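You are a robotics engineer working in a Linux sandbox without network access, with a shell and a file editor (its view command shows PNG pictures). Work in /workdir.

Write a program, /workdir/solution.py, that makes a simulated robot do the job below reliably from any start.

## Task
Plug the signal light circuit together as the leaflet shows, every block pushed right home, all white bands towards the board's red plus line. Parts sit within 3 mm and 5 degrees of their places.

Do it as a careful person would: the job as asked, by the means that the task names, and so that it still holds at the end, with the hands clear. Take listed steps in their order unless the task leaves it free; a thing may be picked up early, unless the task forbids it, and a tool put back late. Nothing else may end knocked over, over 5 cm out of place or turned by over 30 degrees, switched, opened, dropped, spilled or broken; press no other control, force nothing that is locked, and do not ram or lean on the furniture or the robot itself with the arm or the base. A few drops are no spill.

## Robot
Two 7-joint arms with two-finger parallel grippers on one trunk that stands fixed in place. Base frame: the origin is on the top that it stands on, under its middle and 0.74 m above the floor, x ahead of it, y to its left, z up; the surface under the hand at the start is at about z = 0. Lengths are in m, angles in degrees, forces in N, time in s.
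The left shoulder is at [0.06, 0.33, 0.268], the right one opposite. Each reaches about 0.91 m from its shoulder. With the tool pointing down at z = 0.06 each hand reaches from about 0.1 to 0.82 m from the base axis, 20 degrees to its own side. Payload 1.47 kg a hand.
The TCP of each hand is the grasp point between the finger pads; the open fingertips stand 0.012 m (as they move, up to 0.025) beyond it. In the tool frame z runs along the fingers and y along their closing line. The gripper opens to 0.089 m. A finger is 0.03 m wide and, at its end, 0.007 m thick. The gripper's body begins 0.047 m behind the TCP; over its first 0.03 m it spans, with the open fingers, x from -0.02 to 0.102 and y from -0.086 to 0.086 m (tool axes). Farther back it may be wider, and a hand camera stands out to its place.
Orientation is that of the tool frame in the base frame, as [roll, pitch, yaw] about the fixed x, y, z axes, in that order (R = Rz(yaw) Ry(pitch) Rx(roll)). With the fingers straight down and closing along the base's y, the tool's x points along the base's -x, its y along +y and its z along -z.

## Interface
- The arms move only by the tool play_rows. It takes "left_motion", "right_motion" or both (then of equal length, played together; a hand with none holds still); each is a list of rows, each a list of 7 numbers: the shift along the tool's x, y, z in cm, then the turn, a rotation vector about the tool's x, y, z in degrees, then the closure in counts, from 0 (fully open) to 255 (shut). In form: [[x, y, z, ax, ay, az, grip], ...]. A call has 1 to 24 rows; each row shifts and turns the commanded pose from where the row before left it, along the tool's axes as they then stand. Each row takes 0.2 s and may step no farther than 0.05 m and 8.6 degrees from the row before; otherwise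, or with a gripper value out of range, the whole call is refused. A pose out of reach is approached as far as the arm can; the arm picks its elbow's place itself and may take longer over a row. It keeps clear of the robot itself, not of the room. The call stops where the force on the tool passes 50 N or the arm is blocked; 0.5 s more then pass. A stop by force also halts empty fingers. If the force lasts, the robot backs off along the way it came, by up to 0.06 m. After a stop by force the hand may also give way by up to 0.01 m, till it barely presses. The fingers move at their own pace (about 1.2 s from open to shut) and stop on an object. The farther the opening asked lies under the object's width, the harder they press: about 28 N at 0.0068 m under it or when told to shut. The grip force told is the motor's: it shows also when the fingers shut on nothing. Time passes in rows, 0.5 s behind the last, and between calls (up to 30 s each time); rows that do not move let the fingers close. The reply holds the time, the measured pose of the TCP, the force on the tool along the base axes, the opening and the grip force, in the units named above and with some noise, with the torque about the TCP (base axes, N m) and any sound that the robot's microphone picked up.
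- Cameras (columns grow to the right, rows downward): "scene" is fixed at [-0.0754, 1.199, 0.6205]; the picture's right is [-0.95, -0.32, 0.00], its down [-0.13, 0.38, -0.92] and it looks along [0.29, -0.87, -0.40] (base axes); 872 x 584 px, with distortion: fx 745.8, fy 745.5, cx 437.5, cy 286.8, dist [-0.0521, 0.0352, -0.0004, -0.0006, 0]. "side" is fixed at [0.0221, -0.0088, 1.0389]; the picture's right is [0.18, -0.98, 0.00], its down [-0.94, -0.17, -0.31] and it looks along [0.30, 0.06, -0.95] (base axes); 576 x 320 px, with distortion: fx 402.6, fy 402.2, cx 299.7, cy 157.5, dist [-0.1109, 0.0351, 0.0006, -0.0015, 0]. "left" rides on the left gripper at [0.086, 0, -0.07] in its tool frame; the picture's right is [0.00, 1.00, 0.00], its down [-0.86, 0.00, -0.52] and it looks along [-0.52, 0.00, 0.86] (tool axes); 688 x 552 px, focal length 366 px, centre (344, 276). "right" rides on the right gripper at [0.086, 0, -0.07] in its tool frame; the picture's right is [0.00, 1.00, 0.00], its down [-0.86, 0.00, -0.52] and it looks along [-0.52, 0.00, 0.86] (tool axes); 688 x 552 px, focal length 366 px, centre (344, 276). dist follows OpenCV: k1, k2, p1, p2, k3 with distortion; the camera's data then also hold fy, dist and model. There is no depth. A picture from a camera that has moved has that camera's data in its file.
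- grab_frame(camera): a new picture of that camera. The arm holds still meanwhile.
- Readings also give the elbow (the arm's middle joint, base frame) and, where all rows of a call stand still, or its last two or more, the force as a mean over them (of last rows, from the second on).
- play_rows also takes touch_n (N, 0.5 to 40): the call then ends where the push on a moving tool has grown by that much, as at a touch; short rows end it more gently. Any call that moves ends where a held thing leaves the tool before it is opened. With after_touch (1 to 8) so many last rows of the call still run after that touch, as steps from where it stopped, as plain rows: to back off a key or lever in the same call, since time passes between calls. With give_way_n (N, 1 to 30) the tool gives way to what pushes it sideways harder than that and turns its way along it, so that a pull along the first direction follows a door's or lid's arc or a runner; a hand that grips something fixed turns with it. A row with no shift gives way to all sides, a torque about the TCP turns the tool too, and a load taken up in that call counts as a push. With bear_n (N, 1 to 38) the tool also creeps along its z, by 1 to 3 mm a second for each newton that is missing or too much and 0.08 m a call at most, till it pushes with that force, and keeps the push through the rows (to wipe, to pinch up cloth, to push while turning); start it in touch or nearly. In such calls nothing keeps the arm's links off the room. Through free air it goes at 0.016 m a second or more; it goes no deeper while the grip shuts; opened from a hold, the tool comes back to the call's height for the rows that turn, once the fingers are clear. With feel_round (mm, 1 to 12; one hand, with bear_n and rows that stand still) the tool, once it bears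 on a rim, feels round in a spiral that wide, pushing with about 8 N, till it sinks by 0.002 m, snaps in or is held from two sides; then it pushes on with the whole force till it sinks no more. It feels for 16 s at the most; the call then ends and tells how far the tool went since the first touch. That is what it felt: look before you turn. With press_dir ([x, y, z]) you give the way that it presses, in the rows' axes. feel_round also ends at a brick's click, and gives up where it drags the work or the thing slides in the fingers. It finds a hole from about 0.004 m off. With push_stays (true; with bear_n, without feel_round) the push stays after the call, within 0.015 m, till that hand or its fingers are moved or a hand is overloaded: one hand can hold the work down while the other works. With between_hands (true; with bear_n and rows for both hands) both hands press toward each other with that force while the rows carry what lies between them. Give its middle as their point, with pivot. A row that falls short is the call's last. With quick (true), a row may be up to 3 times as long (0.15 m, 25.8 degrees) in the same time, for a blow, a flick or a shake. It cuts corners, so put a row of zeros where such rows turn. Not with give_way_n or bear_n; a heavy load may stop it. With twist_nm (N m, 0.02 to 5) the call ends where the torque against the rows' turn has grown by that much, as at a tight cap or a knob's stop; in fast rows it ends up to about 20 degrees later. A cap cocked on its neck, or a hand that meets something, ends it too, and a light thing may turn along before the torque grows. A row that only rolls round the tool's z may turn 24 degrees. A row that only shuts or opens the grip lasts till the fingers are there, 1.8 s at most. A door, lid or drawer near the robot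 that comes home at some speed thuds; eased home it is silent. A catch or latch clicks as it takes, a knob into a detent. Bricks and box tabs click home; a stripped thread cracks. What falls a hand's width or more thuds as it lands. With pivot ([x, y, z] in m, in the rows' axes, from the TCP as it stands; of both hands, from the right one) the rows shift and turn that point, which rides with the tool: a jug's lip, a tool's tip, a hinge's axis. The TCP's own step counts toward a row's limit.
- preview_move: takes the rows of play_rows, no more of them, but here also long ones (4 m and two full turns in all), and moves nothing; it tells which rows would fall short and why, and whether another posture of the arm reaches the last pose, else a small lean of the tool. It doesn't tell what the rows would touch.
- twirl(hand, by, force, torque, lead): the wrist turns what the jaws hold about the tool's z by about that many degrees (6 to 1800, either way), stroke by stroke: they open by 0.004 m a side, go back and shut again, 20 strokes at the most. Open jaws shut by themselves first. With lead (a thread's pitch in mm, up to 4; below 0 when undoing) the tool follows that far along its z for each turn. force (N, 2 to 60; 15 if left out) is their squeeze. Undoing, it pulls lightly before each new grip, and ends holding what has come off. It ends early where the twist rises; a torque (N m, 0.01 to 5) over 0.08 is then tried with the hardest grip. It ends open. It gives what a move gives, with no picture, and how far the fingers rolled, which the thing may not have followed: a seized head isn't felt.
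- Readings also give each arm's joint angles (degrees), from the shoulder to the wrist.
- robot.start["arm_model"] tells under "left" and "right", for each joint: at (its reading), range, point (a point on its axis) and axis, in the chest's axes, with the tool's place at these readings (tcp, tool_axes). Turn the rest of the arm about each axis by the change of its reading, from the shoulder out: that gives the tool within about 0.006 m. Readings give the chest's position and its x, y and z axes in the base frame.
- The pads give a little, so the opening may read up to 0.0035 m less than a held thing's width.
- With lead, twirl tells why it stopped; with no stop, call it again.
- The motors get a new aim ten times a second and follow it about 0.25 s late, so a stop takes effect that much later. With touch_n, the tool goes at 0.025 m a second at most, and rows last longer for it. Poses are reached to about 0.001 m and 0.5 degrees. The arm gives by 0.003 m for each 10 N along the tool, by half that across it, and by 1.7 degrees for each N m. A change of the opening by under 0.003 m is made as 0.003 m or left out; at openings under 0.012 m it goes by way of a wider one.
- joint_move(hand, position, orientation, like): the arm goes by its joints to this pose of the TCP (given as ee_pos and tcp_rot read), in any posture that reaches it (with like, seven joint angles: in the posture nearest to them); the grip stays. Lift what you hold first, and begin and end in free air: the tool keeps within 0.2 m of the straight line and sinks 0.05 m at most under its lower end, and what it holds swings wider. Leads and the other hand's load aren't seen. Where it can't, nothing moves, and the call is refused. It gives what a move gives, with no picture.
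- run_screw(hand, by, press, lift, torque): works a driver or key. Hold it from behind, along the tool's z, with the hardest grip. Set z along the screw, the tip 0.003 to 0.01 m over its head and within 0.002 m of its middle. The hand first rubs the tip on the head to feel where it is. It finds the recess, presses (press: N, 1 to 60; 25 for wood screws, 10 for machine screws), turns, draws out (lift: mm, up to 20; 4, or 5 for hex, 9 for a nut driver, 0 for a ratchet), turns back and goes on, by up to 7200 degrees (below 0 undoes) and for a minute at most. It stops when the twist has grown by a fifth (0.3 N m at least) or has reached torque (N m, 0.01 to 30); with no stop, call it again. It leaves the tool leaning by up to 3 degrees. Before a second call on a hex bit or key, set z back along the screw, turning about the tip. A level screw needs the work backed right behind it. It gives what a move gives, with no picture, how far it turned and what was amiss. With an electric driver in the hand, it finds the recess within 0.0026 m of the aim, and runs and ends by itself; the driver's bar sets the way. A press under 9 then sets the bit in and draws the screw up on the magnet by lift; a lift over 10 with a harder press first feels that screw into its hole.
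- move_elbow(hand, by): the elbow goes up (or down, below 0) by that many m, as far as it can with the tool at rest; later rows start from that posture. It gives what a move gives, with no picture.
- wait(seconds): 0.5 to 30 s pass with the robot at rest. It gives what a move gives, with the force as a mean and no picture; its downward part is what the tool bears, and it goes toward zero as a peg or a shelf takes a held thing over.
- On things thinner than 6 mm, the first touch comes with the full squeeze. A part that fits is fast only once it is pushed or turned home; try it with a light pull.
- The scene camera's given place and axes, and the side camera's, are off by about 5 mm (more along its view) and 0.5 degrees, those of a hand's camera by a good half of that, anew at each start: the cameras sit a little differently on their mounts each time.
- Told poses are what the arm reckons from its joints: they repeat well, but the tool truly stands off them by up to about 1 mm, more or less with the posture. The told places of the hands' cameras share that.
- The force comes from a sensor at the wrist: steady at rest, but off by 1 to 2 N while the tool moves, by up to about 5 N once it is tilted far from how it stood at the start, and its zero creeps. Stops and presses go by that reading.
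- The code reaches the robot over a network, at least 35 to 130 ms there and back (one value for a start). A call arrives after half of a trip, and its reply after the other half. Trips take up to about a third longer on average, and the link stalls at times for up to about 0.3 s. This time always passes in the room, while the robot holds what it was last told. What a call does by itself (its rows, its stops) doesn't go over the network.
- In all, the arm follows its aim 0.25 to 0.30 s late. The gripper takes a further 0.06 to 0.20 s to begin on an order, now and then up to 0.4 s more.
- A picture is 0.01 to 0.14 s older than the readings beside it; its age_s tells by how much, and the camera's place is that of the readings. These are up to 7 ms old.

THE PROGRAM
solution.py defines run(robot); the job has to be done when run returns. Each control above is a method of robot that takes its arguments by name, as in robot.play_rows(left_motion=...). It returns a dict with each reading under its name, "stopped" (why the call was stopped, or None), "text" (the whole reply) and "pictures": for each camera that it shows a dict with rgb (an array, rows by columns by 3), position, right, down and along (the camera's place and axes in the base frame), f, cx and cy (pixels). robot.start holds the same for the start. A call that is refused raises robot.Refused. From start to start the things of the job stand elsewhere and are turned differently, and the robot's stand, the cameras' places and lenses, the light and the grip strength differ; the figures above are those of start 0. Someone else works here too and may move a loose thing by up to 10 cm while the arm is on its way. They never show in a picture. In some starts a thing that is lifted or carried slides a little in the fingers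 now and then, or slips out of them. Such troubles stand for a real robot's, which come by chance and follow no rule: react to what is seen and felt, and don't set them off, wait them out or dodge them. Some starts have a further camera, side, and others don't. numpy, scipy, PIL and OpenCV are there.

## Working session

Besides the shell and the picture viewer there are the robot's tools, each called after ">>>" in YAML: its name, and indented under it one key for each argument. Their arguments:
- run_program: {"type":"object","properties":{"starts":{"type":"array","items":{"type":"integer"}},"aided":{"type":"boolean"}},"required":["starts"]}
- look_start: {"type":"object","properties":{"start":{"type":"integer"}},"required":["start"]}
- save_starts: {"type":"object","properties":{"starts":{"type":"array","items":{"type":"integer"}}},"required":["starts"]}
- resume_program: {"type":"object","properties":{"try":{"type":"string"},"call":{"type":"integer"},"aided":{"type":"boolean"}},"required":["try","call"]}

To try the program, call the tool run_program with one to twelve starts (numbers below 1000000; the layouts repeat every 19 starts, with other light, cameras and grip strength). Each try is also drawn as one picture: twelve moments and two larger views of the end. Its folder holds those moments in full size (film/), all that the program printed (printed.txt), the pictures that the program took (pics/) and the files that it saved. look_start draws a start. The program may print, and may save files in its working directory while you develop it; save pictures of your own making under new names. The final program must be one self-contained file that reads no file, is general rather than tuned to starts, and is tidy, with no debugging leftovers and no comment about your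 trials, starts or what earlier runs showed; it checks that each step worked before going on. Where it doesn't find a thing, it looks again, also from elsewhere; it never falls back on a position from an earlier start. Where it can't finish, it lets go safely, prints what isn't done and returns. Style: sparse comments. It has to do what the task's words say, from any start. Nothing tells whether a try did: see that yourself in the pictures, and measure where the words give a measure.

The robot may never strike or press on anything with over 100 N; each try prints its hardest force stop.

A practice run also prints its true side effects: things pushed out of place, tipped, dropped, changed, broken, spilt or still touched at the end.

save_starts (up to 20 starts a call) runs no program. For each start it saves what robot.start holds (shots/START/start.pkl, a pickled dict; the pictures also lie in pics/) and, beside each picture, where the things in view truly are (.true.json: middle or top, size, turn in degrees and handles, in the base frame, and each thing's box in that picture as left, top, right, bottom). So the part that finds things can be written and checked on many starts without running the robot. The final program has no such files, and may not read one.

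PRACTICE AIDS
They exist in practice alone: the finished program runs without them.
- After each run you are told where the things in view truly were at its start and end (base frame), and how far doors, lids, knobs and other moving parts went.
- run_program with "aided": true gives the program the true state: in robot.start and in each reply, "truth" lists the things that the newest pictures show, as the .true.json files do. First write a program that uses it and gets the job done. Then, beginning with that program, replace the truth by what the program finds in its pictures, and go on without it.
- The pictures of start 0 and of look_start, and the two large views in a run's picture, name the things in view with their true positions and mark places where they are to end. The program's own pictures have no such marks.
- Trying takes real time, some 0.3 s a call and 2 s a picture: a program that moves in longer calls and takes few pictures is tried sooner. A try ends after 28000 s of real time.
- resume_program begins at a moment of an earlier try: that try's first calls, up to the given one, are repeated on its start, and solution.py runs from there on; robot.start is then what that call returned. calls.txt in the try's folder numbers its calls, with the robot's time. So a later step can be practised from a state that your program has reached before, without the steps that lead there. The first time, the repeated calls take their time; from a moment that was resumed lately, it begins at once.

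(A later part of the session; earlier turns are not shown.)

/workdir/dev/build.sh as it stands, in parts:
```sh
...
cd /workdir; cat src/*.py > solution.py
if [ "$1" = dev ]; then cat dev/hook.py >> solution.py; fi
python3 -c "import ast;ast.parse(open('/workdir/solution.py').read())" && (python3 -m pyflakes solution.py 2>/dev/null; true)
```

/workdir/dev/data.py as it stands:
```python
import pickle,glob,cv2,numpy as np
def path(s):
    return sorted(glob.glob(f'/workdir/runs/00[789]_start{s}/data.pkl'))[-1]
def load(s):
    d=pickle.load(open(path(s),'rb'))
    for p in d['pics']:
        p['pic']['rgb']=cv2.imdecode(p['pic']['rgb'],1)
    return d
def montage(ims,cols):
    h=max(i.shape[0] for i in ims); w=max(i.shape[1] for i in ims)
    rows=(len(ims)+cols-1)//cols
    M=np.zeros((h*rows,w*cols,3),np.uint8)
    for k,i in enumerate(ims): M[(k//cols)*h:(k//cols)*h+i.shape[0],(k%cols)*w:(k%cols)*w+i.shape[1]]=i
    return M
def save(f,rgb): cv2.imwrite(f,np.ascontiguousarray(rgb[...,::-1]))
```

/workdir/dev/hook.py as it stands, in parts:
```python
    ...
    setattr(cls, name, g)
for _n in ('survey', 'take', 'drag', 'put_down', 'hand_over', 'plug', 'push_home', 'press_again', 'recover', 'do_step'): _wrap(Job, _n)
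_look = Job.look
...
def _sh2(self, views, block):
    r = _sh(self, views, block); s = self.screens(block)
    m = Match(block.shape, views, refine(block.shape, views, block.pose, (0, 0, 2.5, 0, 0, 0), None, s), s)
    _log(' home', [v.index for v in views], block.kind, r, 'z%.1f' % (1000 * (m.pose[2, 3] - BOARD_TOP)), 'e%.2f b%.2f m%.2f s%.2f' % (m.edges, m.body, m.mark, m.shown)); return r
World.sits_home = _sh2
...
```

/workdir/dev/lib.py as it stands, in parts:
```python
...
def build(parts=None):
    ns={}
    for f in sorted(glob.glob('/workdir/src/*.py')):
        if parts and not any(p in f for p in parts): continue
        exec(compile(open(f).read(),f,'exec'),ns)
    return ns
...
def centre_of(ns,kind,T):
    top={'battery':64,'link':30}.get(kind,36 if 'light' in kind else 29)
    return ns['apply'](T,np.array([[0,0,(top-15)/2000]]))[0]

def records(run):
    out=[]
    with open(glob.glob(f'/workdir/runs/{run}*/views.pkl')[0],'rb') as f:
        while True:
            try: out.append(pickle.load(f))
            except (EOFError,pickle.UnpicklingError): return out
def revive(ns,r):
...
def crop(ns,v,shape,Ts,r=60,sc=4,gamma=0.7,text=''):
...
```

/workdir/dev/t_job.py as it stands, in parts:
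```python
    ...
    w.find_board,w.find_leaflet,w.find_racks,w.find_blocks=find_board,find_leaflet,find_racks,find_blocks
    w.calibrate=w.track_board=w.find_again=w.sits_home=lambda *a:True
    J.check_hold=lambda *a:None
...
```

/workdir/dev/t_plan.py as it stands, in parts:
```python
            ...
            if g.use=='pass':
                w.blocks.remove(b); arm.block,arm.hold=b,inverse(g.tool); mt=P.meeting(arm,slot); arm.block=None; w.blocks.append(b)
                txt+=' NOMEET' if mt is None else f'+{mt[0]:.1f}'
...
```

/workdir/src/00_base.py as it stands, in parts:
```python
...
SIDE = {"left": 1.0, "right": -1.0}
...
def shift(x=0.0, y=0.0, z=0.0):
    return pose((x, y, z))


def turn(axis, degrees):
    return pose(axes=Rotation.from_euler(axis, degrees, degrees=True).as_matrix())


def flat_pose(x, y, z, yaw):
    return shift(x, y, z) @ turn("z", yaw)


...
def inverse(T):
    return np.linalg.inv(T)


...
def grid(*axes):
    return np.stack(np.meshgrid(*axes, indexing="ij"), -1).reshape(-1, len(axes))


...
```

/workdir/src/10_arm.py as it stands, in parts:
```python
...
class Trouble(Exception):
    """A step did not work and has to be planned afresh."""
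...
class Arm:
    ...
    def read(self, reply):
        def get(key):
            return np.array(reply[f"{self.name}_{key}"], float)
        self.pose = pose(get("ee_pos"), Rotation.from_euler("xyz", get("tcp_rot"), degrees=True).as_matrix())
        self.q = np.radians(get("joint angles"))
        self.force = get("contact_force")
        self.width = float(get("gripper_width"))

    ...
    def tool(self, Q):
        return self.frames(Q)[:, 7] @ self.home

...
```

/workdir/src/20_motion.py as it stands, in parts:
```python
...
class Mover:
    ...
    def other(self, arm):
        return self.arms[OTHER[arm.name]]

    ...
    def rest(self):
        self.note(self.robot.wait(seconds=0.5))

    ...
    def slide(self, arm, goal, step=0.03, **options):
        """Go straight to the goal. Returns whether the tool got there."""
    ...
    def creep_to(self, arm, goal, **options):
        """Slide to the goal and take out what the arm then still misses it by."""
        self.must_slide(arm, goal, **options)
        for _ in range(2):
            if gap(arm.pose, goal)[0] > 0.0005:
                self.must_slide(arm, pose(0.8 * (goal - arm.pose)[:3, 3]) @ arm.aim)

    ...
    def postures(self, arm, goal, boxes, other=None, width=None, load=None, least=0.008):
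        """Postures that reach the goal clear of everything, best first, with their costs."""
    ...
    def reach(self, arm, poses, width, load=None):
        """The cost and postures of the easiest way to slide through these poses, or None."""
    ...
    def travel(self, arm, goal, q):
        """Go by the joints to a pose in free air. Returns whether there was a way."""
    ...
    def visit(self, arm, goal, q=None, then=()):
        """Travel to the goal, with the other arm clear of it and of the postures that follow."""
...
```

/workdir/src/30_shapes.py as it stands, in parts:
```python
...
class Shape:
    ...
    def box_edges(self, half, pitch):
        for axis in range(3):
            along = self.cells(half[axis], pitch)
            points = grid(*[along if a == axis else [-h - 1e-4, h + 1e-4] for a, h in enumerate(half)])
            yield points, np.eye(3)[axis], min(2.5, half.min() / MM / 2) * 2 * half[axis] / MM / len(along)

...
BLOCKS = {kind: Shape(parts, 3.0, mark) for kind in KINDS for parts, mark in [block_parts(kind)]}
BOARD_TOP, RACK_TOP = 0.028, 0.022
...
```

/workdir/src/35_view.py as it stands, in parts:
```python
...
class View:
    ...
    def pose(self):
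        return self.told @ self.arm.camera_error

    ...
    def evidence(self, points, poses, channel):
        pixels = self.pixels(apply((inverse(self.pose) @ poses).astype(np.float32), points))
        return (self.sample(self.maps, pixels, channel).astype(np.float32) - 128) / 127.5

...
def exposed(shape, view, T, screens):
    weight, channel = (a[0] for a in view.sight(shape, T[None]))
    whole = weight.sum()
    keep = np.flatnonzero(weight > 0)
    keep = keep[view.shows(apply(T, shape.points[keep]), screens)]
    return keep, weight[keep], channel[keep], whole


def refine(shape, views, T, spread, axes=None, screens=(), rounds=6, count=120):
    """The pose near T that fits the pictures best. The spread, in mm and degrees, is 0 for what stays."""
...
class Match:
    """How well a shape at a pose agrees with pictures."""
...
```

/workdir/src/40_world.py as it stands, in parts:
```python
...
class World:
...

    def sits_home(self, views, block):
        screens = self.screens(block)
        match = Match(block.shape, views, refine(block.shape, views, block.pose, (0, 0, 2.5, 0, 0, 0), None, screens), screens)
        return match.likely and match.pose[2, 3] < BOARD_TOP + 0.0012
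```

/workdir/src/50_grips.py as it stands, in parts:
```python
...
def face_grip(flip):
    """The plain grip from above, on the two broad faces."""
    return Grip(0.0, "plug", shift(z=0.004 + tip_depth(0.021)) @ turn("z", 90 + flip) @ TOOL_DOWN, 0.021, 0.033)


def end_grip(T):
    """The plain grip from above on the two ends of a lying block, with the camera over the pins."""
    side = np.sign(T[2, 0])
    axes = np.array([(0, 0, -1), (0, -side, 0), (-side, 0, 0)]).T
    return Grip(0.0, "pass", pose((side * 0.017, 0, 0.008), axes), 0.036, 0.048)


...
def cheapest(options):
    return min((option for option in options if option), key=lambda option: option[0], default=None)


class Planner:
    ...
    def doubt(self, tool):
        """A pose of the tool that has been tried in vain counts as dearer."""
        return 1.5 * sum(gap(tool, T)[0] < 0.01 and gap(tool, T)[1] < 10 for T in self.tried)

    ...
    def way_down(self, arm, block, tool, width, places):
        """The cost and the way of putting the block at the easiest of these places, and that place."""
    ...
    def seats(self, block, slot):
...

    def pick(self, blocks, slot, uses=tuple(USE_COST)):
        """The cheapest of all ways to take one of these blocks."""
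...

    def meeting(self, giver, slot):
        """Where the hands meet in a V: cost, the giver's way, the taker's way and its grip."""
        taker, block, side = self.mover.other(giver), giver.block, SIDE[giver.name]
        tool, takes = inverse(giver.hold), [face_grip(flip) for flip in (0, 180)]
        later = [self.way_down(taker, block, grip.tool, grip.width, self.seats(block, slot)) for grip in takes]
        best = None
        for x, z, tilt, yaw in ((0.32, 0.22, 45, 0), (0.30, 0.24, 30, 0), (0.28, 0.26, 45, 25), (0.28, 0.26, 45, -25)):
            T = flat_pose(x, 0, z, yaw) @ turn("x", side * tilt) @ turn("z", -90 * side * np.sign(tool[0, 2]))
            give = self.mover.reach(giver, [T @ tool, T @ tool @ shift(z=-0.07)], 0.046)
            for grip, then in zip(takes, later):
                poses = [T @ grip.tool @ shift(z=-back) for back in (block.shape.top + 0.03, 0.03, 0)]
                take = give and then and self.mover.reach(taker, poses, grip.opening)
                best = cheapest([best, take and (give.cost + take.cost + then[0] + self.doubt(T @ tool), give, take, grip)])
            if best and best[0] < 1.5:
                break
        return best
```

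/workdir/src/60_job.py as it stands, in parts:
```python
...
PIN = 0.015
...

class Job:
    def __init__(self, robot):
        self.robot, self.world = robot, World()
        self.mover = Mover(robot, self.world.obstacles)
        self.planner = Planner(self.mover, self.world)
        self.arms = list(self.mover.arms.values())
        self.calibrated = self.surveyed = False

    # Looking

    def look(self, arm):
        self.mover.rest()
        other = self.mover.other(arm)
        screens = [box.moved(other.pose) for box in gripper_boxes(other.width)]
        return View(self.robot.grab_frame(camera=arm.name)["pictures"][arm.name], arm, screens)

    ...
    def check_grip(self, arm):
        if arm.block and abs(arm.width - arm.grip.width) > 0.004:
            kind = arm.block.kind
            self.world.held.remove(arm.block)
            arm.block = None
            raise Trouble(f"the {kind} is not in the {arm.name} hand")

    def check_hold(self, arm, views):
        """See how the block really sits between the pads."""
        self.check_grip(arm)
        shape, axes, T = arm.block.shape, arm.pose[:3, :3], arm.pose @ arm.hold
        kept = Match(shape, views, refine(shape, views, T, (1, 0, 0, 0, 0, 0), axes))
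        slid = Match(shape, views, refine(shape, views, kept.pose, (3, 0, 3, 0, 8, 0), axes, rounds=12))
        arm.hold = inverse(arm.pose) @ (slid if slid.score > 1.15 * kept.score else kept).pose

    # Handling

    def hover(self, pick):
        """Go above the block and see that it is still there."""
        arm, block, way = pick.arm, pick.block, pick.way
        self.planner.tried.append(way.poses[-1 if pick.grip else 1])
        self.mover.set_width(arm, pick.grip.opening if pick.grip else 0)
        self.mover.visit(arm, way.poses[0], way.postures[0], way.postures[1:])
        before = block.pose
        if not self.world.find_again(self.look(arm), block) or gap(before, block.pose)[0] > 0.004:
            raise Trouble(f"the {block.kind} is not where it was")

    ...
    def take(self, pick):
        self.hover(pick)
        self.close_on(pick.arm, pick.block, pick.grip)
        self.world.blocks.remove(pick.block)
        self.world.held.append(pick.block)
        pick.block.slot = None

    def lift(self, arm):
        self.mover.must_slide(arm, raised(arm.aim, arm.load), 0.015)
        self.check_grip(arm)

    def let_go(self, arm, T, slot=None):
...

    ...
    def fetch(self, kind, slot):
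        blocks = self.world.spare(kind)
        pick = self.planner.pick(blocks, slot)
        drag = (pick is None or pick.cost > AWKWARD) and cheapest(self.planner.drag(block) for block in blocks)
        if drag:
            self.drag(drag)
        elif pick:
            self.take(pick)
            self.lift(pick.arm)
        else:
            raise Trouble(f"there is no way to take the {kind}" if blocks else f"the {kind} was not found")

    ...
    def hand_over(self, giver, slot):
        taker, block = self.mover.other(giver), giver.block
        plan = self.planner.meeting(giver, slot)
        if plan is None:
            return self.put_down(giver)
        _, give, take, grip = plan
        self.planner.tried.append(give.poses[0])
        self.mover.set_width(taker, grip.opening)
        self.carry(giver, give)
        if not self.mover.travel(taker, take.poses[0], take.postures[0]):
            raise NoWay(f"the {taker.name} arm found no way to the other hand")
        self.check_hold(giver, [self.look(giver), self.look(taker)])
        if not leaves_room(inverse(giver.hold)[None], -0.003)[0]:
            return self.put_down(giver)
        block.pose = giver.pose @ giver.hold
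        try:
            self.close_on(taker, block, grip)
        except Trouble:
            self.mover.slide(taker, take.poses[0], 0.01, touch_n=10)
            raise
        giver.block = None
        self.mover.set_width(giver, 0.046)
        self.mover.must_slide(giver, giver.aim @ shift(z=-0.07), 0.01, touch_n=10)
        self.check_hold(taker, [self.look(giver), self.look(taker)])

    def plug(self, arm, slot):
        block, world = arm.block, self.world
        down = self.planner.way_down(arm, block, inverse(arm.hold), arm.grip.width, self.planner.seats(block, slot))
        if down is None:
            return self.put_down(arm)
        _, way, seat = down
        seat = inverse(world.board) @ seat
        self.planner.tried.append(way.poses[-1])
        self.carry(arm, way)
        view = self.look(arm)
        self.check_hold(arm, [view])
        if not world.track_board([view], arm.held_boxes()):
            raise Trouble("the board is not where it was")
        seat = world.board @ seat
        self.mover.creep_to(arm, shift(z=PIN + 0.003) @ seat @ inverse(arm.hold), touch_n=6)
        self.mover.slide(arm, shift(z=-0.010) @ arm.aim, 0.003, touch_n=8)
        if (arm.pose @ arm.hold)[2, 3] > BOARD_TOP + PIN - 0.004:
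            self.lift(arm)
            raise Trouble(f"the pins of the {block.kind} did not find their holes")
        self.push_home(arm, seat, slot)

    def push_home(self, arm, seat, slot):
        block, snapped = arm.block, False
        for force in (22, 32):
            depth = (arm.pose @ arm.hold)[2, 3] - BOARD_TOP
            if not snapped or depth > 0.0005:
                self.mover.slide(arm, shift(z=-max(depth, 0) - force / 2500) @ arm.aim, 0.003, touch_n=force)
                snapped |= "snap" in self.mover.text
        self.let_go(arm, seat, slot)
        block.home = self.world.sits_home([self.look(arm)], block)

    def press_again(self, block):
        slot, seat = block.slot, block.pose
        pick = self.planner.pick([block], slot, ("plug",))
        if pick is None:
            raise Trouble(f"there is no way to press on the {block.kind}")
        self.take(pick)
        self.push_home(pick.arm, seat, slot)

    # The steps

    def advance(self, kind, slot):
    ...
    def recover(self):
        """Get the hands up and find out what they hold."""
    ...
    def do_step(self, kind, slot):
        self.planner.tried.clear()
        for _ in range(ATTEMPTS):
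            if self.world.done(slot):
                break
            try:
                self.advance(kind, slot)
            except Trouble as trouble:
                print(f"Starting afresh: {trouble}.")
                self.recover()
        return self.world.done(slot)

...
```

View /tmp/m.png

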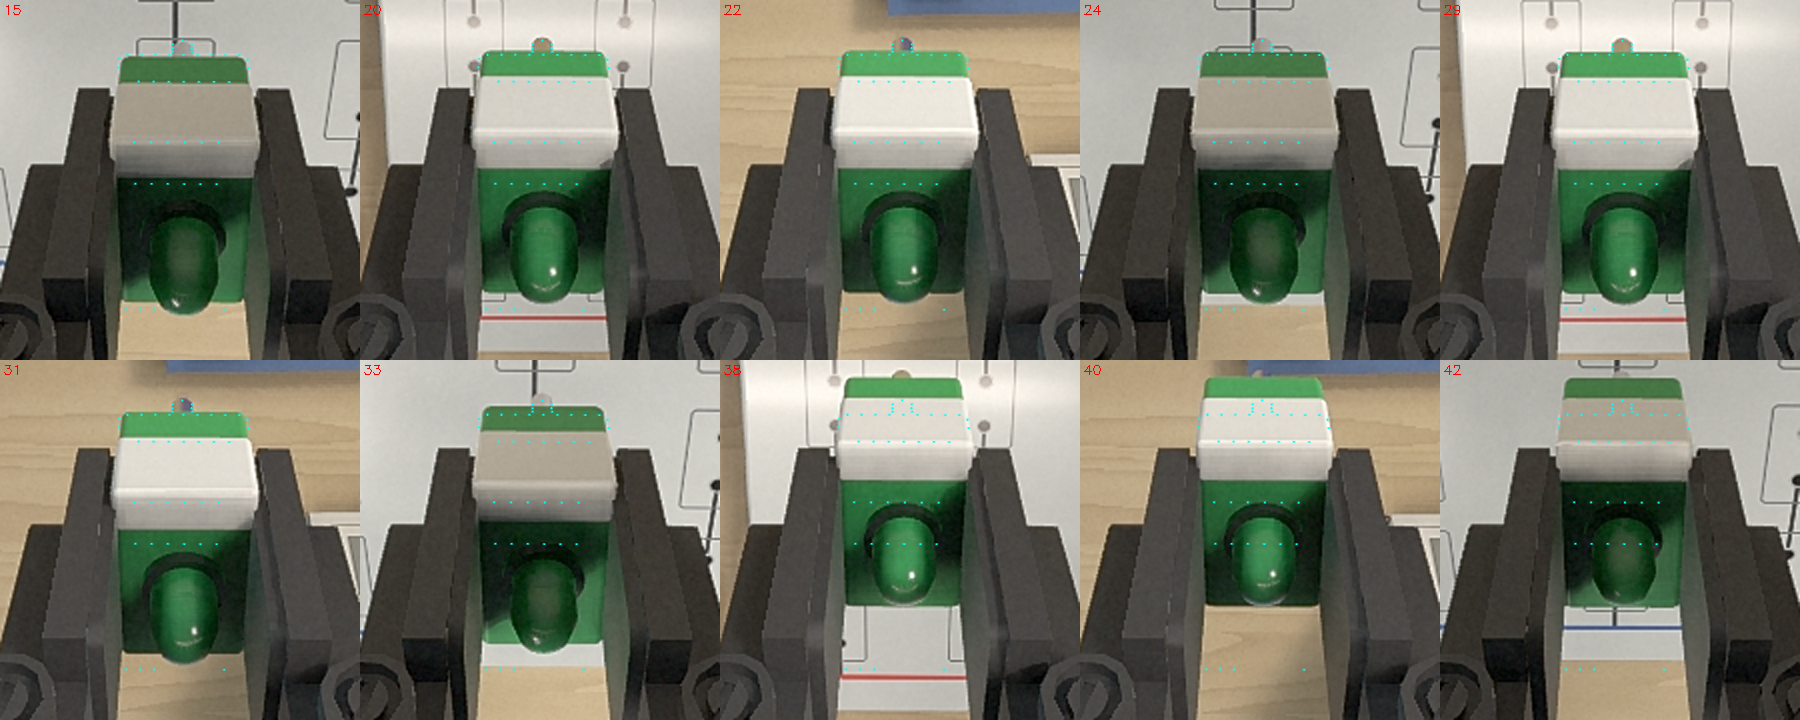

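```bash
cd /workdir && python3 - <<'EOF'
def sub(f,a,b,cnt=1):
    s=open(f).read(); assert s.count(a)>=1,(f,a); open(f,'w').write(s.replace(a,b,cnt))
def between(f,a,b,new):
    s=open(f).read(); i=s.index(a); j=s.index(b,i) if b else len(s); open(f,'w').write(s[:i]+new+s[j:])
sub('src/30_shapes.py','''            points = grid(*[along if a == axis else [-h - 1e-4, h + 1e-4] for a, h in enumerate(half)])
''','''            points = grid(*[along if a == axis else [-h - 1e-4, h + 1e-4] for a, h in enumerate(half)])
''')
g='src/50_grips.py'
between(g,'    def meeting',None,'''    def meeting(self, giver, tool, takes):
        """Where the hands meet in a V: cost, the giver's way, the taker's way and which of these grips it uses."""
        taker, side, best = self.mover.other(giver), SIDE[giver.name], None
        for x, z, tilt, yaw in ((0.32, 0.22, 45, 0), (0.30, 0.24, 30, 0), (0.28, 0.26, 45, 25), (0.28, 0.26, 45, -25)):
            T = flat_pose(x, 0, z, yaw) @ turn("x", side * tilt) @ turn("z", -90 * side * np.sign(tool[0, 2]))
            give = self.mover.reach(giver, [T @ tool, T @ tool @ shift(z=-0.07)], 0.046)
            for grip in takes if give else ():
                take = self.mover.reach(taker, [T @ grip.tool @ shift(z=-back) for back in (0.075, 0.03, 0)], grip.opening)
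                best = cheapest([best, take and (grip.cost + give.cost + take.cost + self.doubt(T @ tool), give, take, grip)])
            if best and best[0] < 1.5:
                break
        return best

    def passing(self, giver, slot):
        taker, block, takes = self.mover.other(giver), giver.block, []
        for grip in (face_grip(0), face_grip(180)):
            then = self.way_down(taker, block, grip.tool, grip.width, self.seats(block, slot))
            takes += [grip._replace(cost=then[0])] if then else []
        return self.meeting(giver, inverse(giver.hold), takes)

    def showing(self, holder):
        return self.meeting(self.mover.other(holder), end_grip(turn("y", -90)).tool, [face_grip(0), face_grip(180)])
''')
j='src/60_job.py'
between(j,'    def check_hold','    # Handling','''    def check_hold(self, arm, views):
        """See how the block sits between the pads. One picture tells only how far it has sunk."""
        self.check_grip(arm)
        shape, T = arm.block.shape, arm.pose @ arm.hold
        for scale, count in ((1, 240), (0.25, 120)):
            spread, axes = ((0, 0, 4, 0, 0, 0), None) if len(views) == 1 else ((4, 0, 4, 0, 10, 0), arm.pose[:3, :3])
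            T = refine(shape, views, T, scale * np.array(spread), axes, (), 6, count)
        arm.hold = inverse(arm.pose) @ T

    def inspect(self, arm):
        """Show the block's pins to the other hand's camera."""
        viewer, plan = self.mover.other(arm), self.planner.showing(arm)
        if plan:
            _, watch, show, _ = plan
            self.mover.visit(arm, show.poses[-1], show.postures[-1])
            if self.mover.travel(viewer, watch.poses[-1], watch.postures[-1]):
                self.check_hold(arm, [self.look(viewer), self.look(arm)])

''')
sub(j,'plan = self.planner.meeting(giver, slot)','plan = self.planner.passing(giver, slot)')
between(j,'        seat = world.board @ seat\n','    def press_again','''        seat = world.board @ seat
        self.mover.creep_to(arm, shift(z=PIN + 0.003) @ seat @ inverse(arm.hold), touch_n=6)
        self.mover.slide(arm, shift(z=-0.010) @ arm.aim, 0.003, touch_n=8)
        if arm.standing() > PIN - 0.004 or not self.push_home(arm, seat, slot):
            self.lift(arm)
            self.inspect(arm)

    def push_home(self, arm, seat, slot):
        """Push till the block snaps in, and let go. Returns False, still holding it, if the pins are not going in."""
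        block, snapped = arm.block, False
        for force in (22, 32):
            self.mover.slide(arm, shift(z=-max(arm.standing(), 0) - force / 2500) @ arm.aim, 0.003, touch_n=force)
            snapped |= "snap" in self.mover.text
            if snapped and arm.standing() < 0.0015 or not snapped and arm.standing() > 0.009:
                break
        self.mover.slide(arm, pose(arm.pose[:3, 3], arm.aim[:3, :3]))
        self.check_grip(arm)
        if not snapped and arm.standing() > 0.009:
            return False
        self.let_go(arm, seat, slot)
        height = self.world.seat_height([self.look(arm)], block)
        if height is None and not snapped:
            self.world.blocks.remove(block)
            raise Trouble(f"the {block.kind} is not in its place")
        block.home = height is None or height < 0.0012
        return True

''')
s=open(j).read().replace('arm.standing()','standing(arm)').replace('''class Job:''','''def standing(arm):
    """How far above the board the block in this hand is."""
    return (arm.pose @ arm.hold)[2, 3] - BOARD_TOP


class Job:''')
open(j,'w').write(s)
sub(j,'''        self.take(pick)
        self.push_home(pick.arm, seat, slot)
''','''        block.slot = None
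        self.take(pick)
        if not self.push_home(pick.arm, seat, slot):
            self.lift(pick.arm)
''')
sub(j,'''        pick.block.slot = None
''','')
sub(j,'''        self.surveyed = False
        self.mover.rest()
''','''        self.mover.rest()
''')
sub(j,'''                self.recover()
''','''                self.surveyed &= isinstance(trouble, NoWay)
                self.recover()
''')
sub(j,'''                arm.block = None
            goal''','''                arm.block, self.surveyed = None, False
            goal''')
between('src/40_world.py','    def sits_home',None,'''    def seat_height(self, views, block):
        """How far a plugged block stands above the board, or None if it does not show."""
        shape, screens = block.shape, self.screens(block)
        match = Match(shape, views, refine(shape, views, block.pose, (0, 0, 2.5, 0, 0, 0), None, screens), screens)
        return match.pose[2, 3] - BOARD_TOP if match.likely else None
''')
s=open('dev/hook.py').read().replace('sits_home','seat_height').replace("'recover', 'do_step'","'recover', 'do_step', 'inspect'").replace("block.kind, r, 'z%","block.kind, r is not None, 'z%"); open('dev/hook.py','w').write(s)
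s=open('dev/t_job.py').read().replace('w.find_again=w.sits_home=lambda *a:True','w.find_again=lambda *a:True; w.seat_height=lambda *a:0.0'); open('dev/t_job.py','w').write(s)
s=open('dev/t_plan.py').read().replace('P.meeting(arm,slot)','P.passing(arm,slot)'); open('dev/t_plan.py','w').write(s)
EOF
cat > dev/v_tmp.py <<'EOF'
import sys; sys.path.insert(0,'/workdir/dev')
from lib import *
ns=build(); globals().update(ns)
for run,hand,idx in (('014_start3','right',(15,20,22,24,29,31,33,38,40,42)),('014_start0','right',(15,)),('014_start0','left',(18,)),('014_start0','left',(36,45,54,63))):
  R=records(run); H=R[idx[0]]['arms'][hand]['hold']
  for i in idx:
    v,w,arms=revive(ns,R[i]); a=arms[hand]; shape=BLOCKS[a.kind]; T=T0=a.pose@H
    for sc,c in ((1,240),(.25,120)): T=refine(shape,[v],T,sc*np.array((0,0,4,0,0,0)),None,(),6,c)
    t=np.array([t['centre'] for t in R[i]['truth'] if a.kind in t['name']]); c=centre_of(ns,a.kind,T0); t=t[np.linalg.norm(t-c,axis=1).argmin()]
    print(i,'fit %.1f'%((T-T0)[2,3]*1000),'true',((t-c)*1000).round(1))
EOF
OMP_NUM_THREADS=1 python3 dev/v_tmp.py; OMP_NUM_THREADS=1 python3 dev/t_job.py 1
```

```text
15 fit 0.7 true [ 0.8 -0.2  0.7]
20 fit -3.6 true [-1.1  0.2 -1.4]
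22 fit -3.7 true [-0.5  0.3 -2. ]
24 fit -0.8 true [-0.4  0.4 -1.7]
29 fit -3.3 true [-0.   0.  -1.5]
31 fit -3.5 true [-0.6  0.1 -2. ]
33 fit -3.1 true [-0.  -0.3 -4.5]
38 fit -21.5 true [ -4.4  -0.2 -10.7]
40 fit -21.4 true [ -3.7   0.2 -10.4]
42 fit -13.9 true [  1.7   0.3 -10.8]
15 fit 0.5 true [-0.3  0.2  0.5]
18 fit 1.2 true [ 1.  -0.1  0.2]
36 fit 1.1 true [ 0.9 -0.7  0.4]
45 fit 1.2 true [ 0.2 -0.4 -0.2]
54 fit 1.8 true [ 0.2 -0.1 -0.2]
63 fit 1.6 true [ 0.5 -0.1  0.1]
The circuit is complete.
1 sim 442 real 8 calls 258 joint 83
```

```bash
cd /workdir && cat > dev/v_tmp.py <<'EOF'
import sys; sys.path.insert(0,'/workdir/dev')
from lib import *
import data
ns=build(); globals().update(ns)
np.set_printoptions(linewidth=220,suppress=True)
ims=[]
for run,hand,i0,i,tz in (('014_start3','right',15,42,-10.8),('014_start3','right',15,33,-4.5),('014_start0','left',36,54,0)):
    R=records(run); H=R[i0]['arms'][hand]['hold']
    v,w,arms=revive(ns,R[i]); a=arms[hand]; shape=BLOCKS[a.kind]; T0=a.pose@H
    zs=np.arange(-5,5.1,1)+round(tz); print(i,zs)
    keep,wt,ch,_=exposed(shape,v,shift(z=tz/1000)@T0,())
    E=v.evidence(shape.points[keep],np.array([shift(z=z/1000)@T0 for z in zs]),ch)
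    e=shape.edge[keep]
    print(' edges',(E[:,e]@wt[e]).round(), wt[e].sum().round()); print(' faces',(E[:,~e]@wt[~e]).round(),wt[~e].sum().round())
    ims.append(crop(ns,v,shape,[shift(z=tz/1000)@T0],r=90,sc=3))
data.save('/tmp/m.png',data.montage(ims,3))
EOF
OMP_NUM_THREADS=1 python3 dev/v_tmp.py
```

```text
42 [-16. -15. -14. -13. -12. -11. -10.  -9.  -8.  -7.  -6.]
 edges [ 60.  85. 119. 117.  83.  33.  25.  35.  31.  30.  64.] 239.0
 faces [ -83.  -70.  -48.  -58.  -60.  -71. -102. -112. -128. -163. -170.] 716.0
33 [-9. -8. -7. -6. -5. -4. -3. -2. -1.  0.  1.]
 edges [  2.  -2.  -0.  26.  59.  55. 100.  73.  32.  14.  -4.] 227.0
 faces [-135. -121.  -77.  -66.  -63.  -42.  -50.  -52.  -82. -115. -120.] 700.0
54 [-5. -4. -3. -2. -1.  0.  1.  2.  3.  4.  5.]
 edges [-24. -18. -12. -19. -20. -15.  42.  57.  17.   5.  -2.] 169.0
 faces [-85. -91. -69. -49. -68. -34. -15. -31. -48. -43. -57.] 668.0
```

View /tmp/m.png

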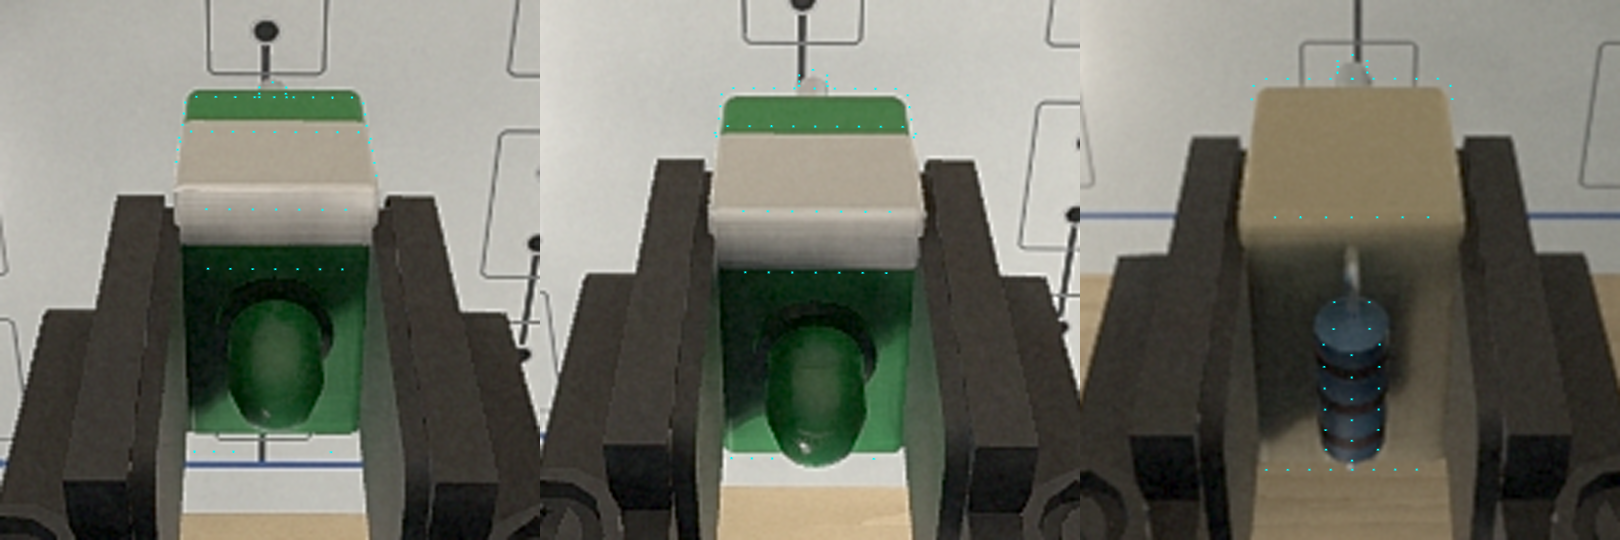

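```bash
cd /workdir && ls && ls src dev runs && wc -l src/*.py && cat dev/build.sh dev/hook.py
```

```text
dev
pics
runs
shots
solution.py
src
start0
dev:
blocks0.pkl
blocks1.pkl
blocks10.pkl
blocks11.pkl
blocks12.pkl
blocks13.pkl
blocks14.pkl
blocks15.pkl
blocks16.pkl
blocks17.pkl
blocks18.pkl
blocks2.pkl
blocks3.pkl
blocks4.pkl
blocks5.pkl
blocks6.pkl
blocks7.pkl
blocks8.pkl
blocks9.pkl
build.sh
data.py
e1.py
e2.py
e3.py
e4.py
e5.py
e6.py
e7.py
e8.py
explore_base.py
find_all.sh
grid.py
hook.py
lib.py
list.py
mont.py
t_cand.py
t_cand2.py
t_dbg.py
t_dbg2.py
t_find.py
t_grip.py
t_job.py
t_plan.py
t_stand.py
t_stand2.py
t_tight.py
v_hold.py
v_tmp.py

runs:
002_start0
003_start0
004_start0
005_start0
006_start0
007_start18
007_start4
008_start0
008_start1
008_start10
008_start11
008_start12
008_start2
008_start3
008_start5
008_start6
008_start7
008_start8
008_start9
009_start13
009_start14
009_start15
009_start16
009_start17
010_start3
011_start3
012_start3
013_start0
014_start0
014_start3

src:
00_base.py
10_arm.py
20_motion.py
30_shapes.py
35_view.py
40_world.py
50_grips.py
60_job.py
  101 src/00_base.py
  225 src/10_arm.py
  203 src/20_motion.py
  155 src/30_shapes.py
  197 src/35_view.py
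  316 src/40_world.py
  218 src/50_grips.py
  318 src/60_job.py
 1733 total
#!/bin/bash
# build.sh [dev]
cd /workdir; cat src/*.py > solution.py
if [ "$1" = dev ]; then cat dev/hook.py >> solution.py; fi
python3 -c "import ast;ast.parse(open('/workdir/solution.py').read())" && (python3 -m pyflakes solution.py 2>/dev/null; true)


# ---- DEV HOOK
import pickle as _pk, sys as _sys, time as _time, traceback as _tb
_LOG = open('log.txt', 'w'); _PK = open('views.pkl', 'wb'); _S = dict(n=0, t=0, truth=None, job=None)
np.set_printoptions(linewidth=200, precision=4, suppress=True)
def _log(*a): print('%4d %6.1f' % (_S['n'], _S['t']), *a, file=_LOG, flush=True)
class _Proxy:
    def __init__(s, r): s.r = r; s.start = r.start; s.Refused = r.Refused
    def __getattr__(s, name):
        def call(**k):
            try: rep = getattr(s.r, name)(**k)
            except s.r.Refused as e:
                _S['n'] += 1; _log('REFUSED', name, str(e)[:300]); raise
            _S['n'] += 1; _S['t'] = rep.get('time', _S['t']) or _S['t']
            if rep.get('truth') is not None: _S['truth'] = rep['truth']
            txt = rep['text']
            known = ('time', 'left_', 'right_', 'left j', 'right j', 'chest')
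            extra = ' | '.join(l for l in txt.split('\n') if l and not l.startswith(known))
            if name == 'play_rows':
                h = 'left' if 'left_motion' in k else 'right'; rows = np.array(k[h + '_motion'])
                _log('  rows', h, len(rows), rows[:, :6].sum(0).round(2), int(rows[-1, 6]), {a: b for a, b in k.items() if 'motion' not in a}, '->', rep[h + '_ee_pos'], rep[h + '_contact_force'], rep[h + '_gripper_width'], extra[:400])
            elif name == 'joint_move':
                h = k['hand']; _log('  joint', h, np.round(k['position'], 3), np.round(k['like']).astype(int), 'off', np.abs(np.array(k['like']) - rep[h + '_joint angles']).max().round(), rep[h + '_gripper_width'], extra[:300])
            elif name == 'wait' and 'heard' in txt: _log('  wait', extra[:200])
            return rep
        return call
def _wrap(cls, name, fmt=None):
    f = getattr(cls, name)
    def g(self, *a, **k):
        _log(name, *[getattr(x, 'name', None) or getattr(x, 'kind', None) or (x if isinstance(x, str) else (f'{x.arm.name} {x.block.kind} {x.grip and x.grip.use} c{x.cost:.1f} at {x.block.middle}' if isinstance(x, Pick) else '')) for x in a])
        try: return f(self, *a, **k)
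        except Trouble as e:
            if not hasattr(e, 'seen'): e.seen = 1; _log('TROUBLE', name, e)
            raise
    setattr(cls, name, g)
for _n in ('survey', 'take', 'drag', 'put_down', 'hand_over', 'plug', 'push_home', 'press_again', 'recover', 'do_step', 'inspect'): _wrap(Job, _n)
_look = Job.look
def _look2(self, arm):
    v = _look(self, arm); w = self.world
    v.index = _S['views'] = _S.get('views', -1) + 1
    _pk.dump(dict(i=v.index, n=_S['n'], tag=_sys._getframe(1).f_code.co_name, hand=arm.name, png=cv2.imencode('.png', v.picture, [cv2.IMWRITE_PNG_COMPRESSION, 1])[1], f=v.f, centre=v.centre,
                  arms={a.name: dict(pose=a.pose, mount=a.mount, width=a.width, camera_error=a.camera_error, gains=a.gains, kind=a.block and a.block.kind, hold=a.hold, grip=a.grip and tuple(a.grip)) for a in self.arms},
                  fixtures=dict(w.fixtures), leaflet=w.leaflet, blocks=[(b.kind, b.pose, b.slot) for b in w.blocks], truth=_S['truth']), _PK); _PK.flush()
    return v
Job.look = _look2
def _delta(A, B):
    D = inverse(A) @ B
    return np.r_[D[:3, 3] * 1000, np.degrees(rotvec(D[:3, :3]))].round(1)
_ch = Job.check_hold
def _ch2(self, arm, views):
    H = arm.hold; r = _ch(self, arm, views); m = Match(arm.block.shape, views, arm.pose @ arm.hold)
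    _log(' hold', arm.name, [v.index for v in views], _delta(H, arm.hold), 'e%.2f b%.2f m%.2f s%.2f' % (m.edges, m.body, m.mark, m.shown)); return r
Job.check_hold = _ch2
_fa = World.find_again
def _fa2(self, view, block, *a):
    T = block.pose; r = _fa(self, view, block, *a); m = Match(block.shape, [view], block.pose, self.screens(block))
    _log(' again', view.index, block.kind, r, _delta(T, block.pose), 'e%.2f b%.2f m%.2f s%.2f' % (m.edges, m.body, m.mark, m.shown)); return r
World.find_again = _fa2
_tbd = World.track_board
def _tbd2(self, views, *a):
    T = self.board; r = _tbd(self, views, *a); _log(' board', views[0].index, r, _delta(T, self.board)); return r
World.track_board = _tbd2
_sh = World.seat_height
def _sh2(self, views, block):
    r = _sh(self, views, block); s = self.screens(block)
    m = Match(block.shape, views, refine(block.shape, views, block.pose, (0, 0, 2.5, 0, 0, 0), None, s), s)
    _log(' home', [v.index for v in views], block.kind, r is not None, 'z%.1f' % (1000 * (m.pose[2, 3] - BOARD_TOP)), 'e%.2f b%.2f m%.2f s%.2f' % (m.edges, m.body, m.mark, m.shown)); return r
World.seat_height = _sh2
_run = run
def run(robot):
    t0 = _time.time()
    try: _run(_Proxy(robot))
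    except Exception:
        _log(_tb.format_exc()); raise
    finally: _log('END real %.0f' % (_time.time() - t0))
```

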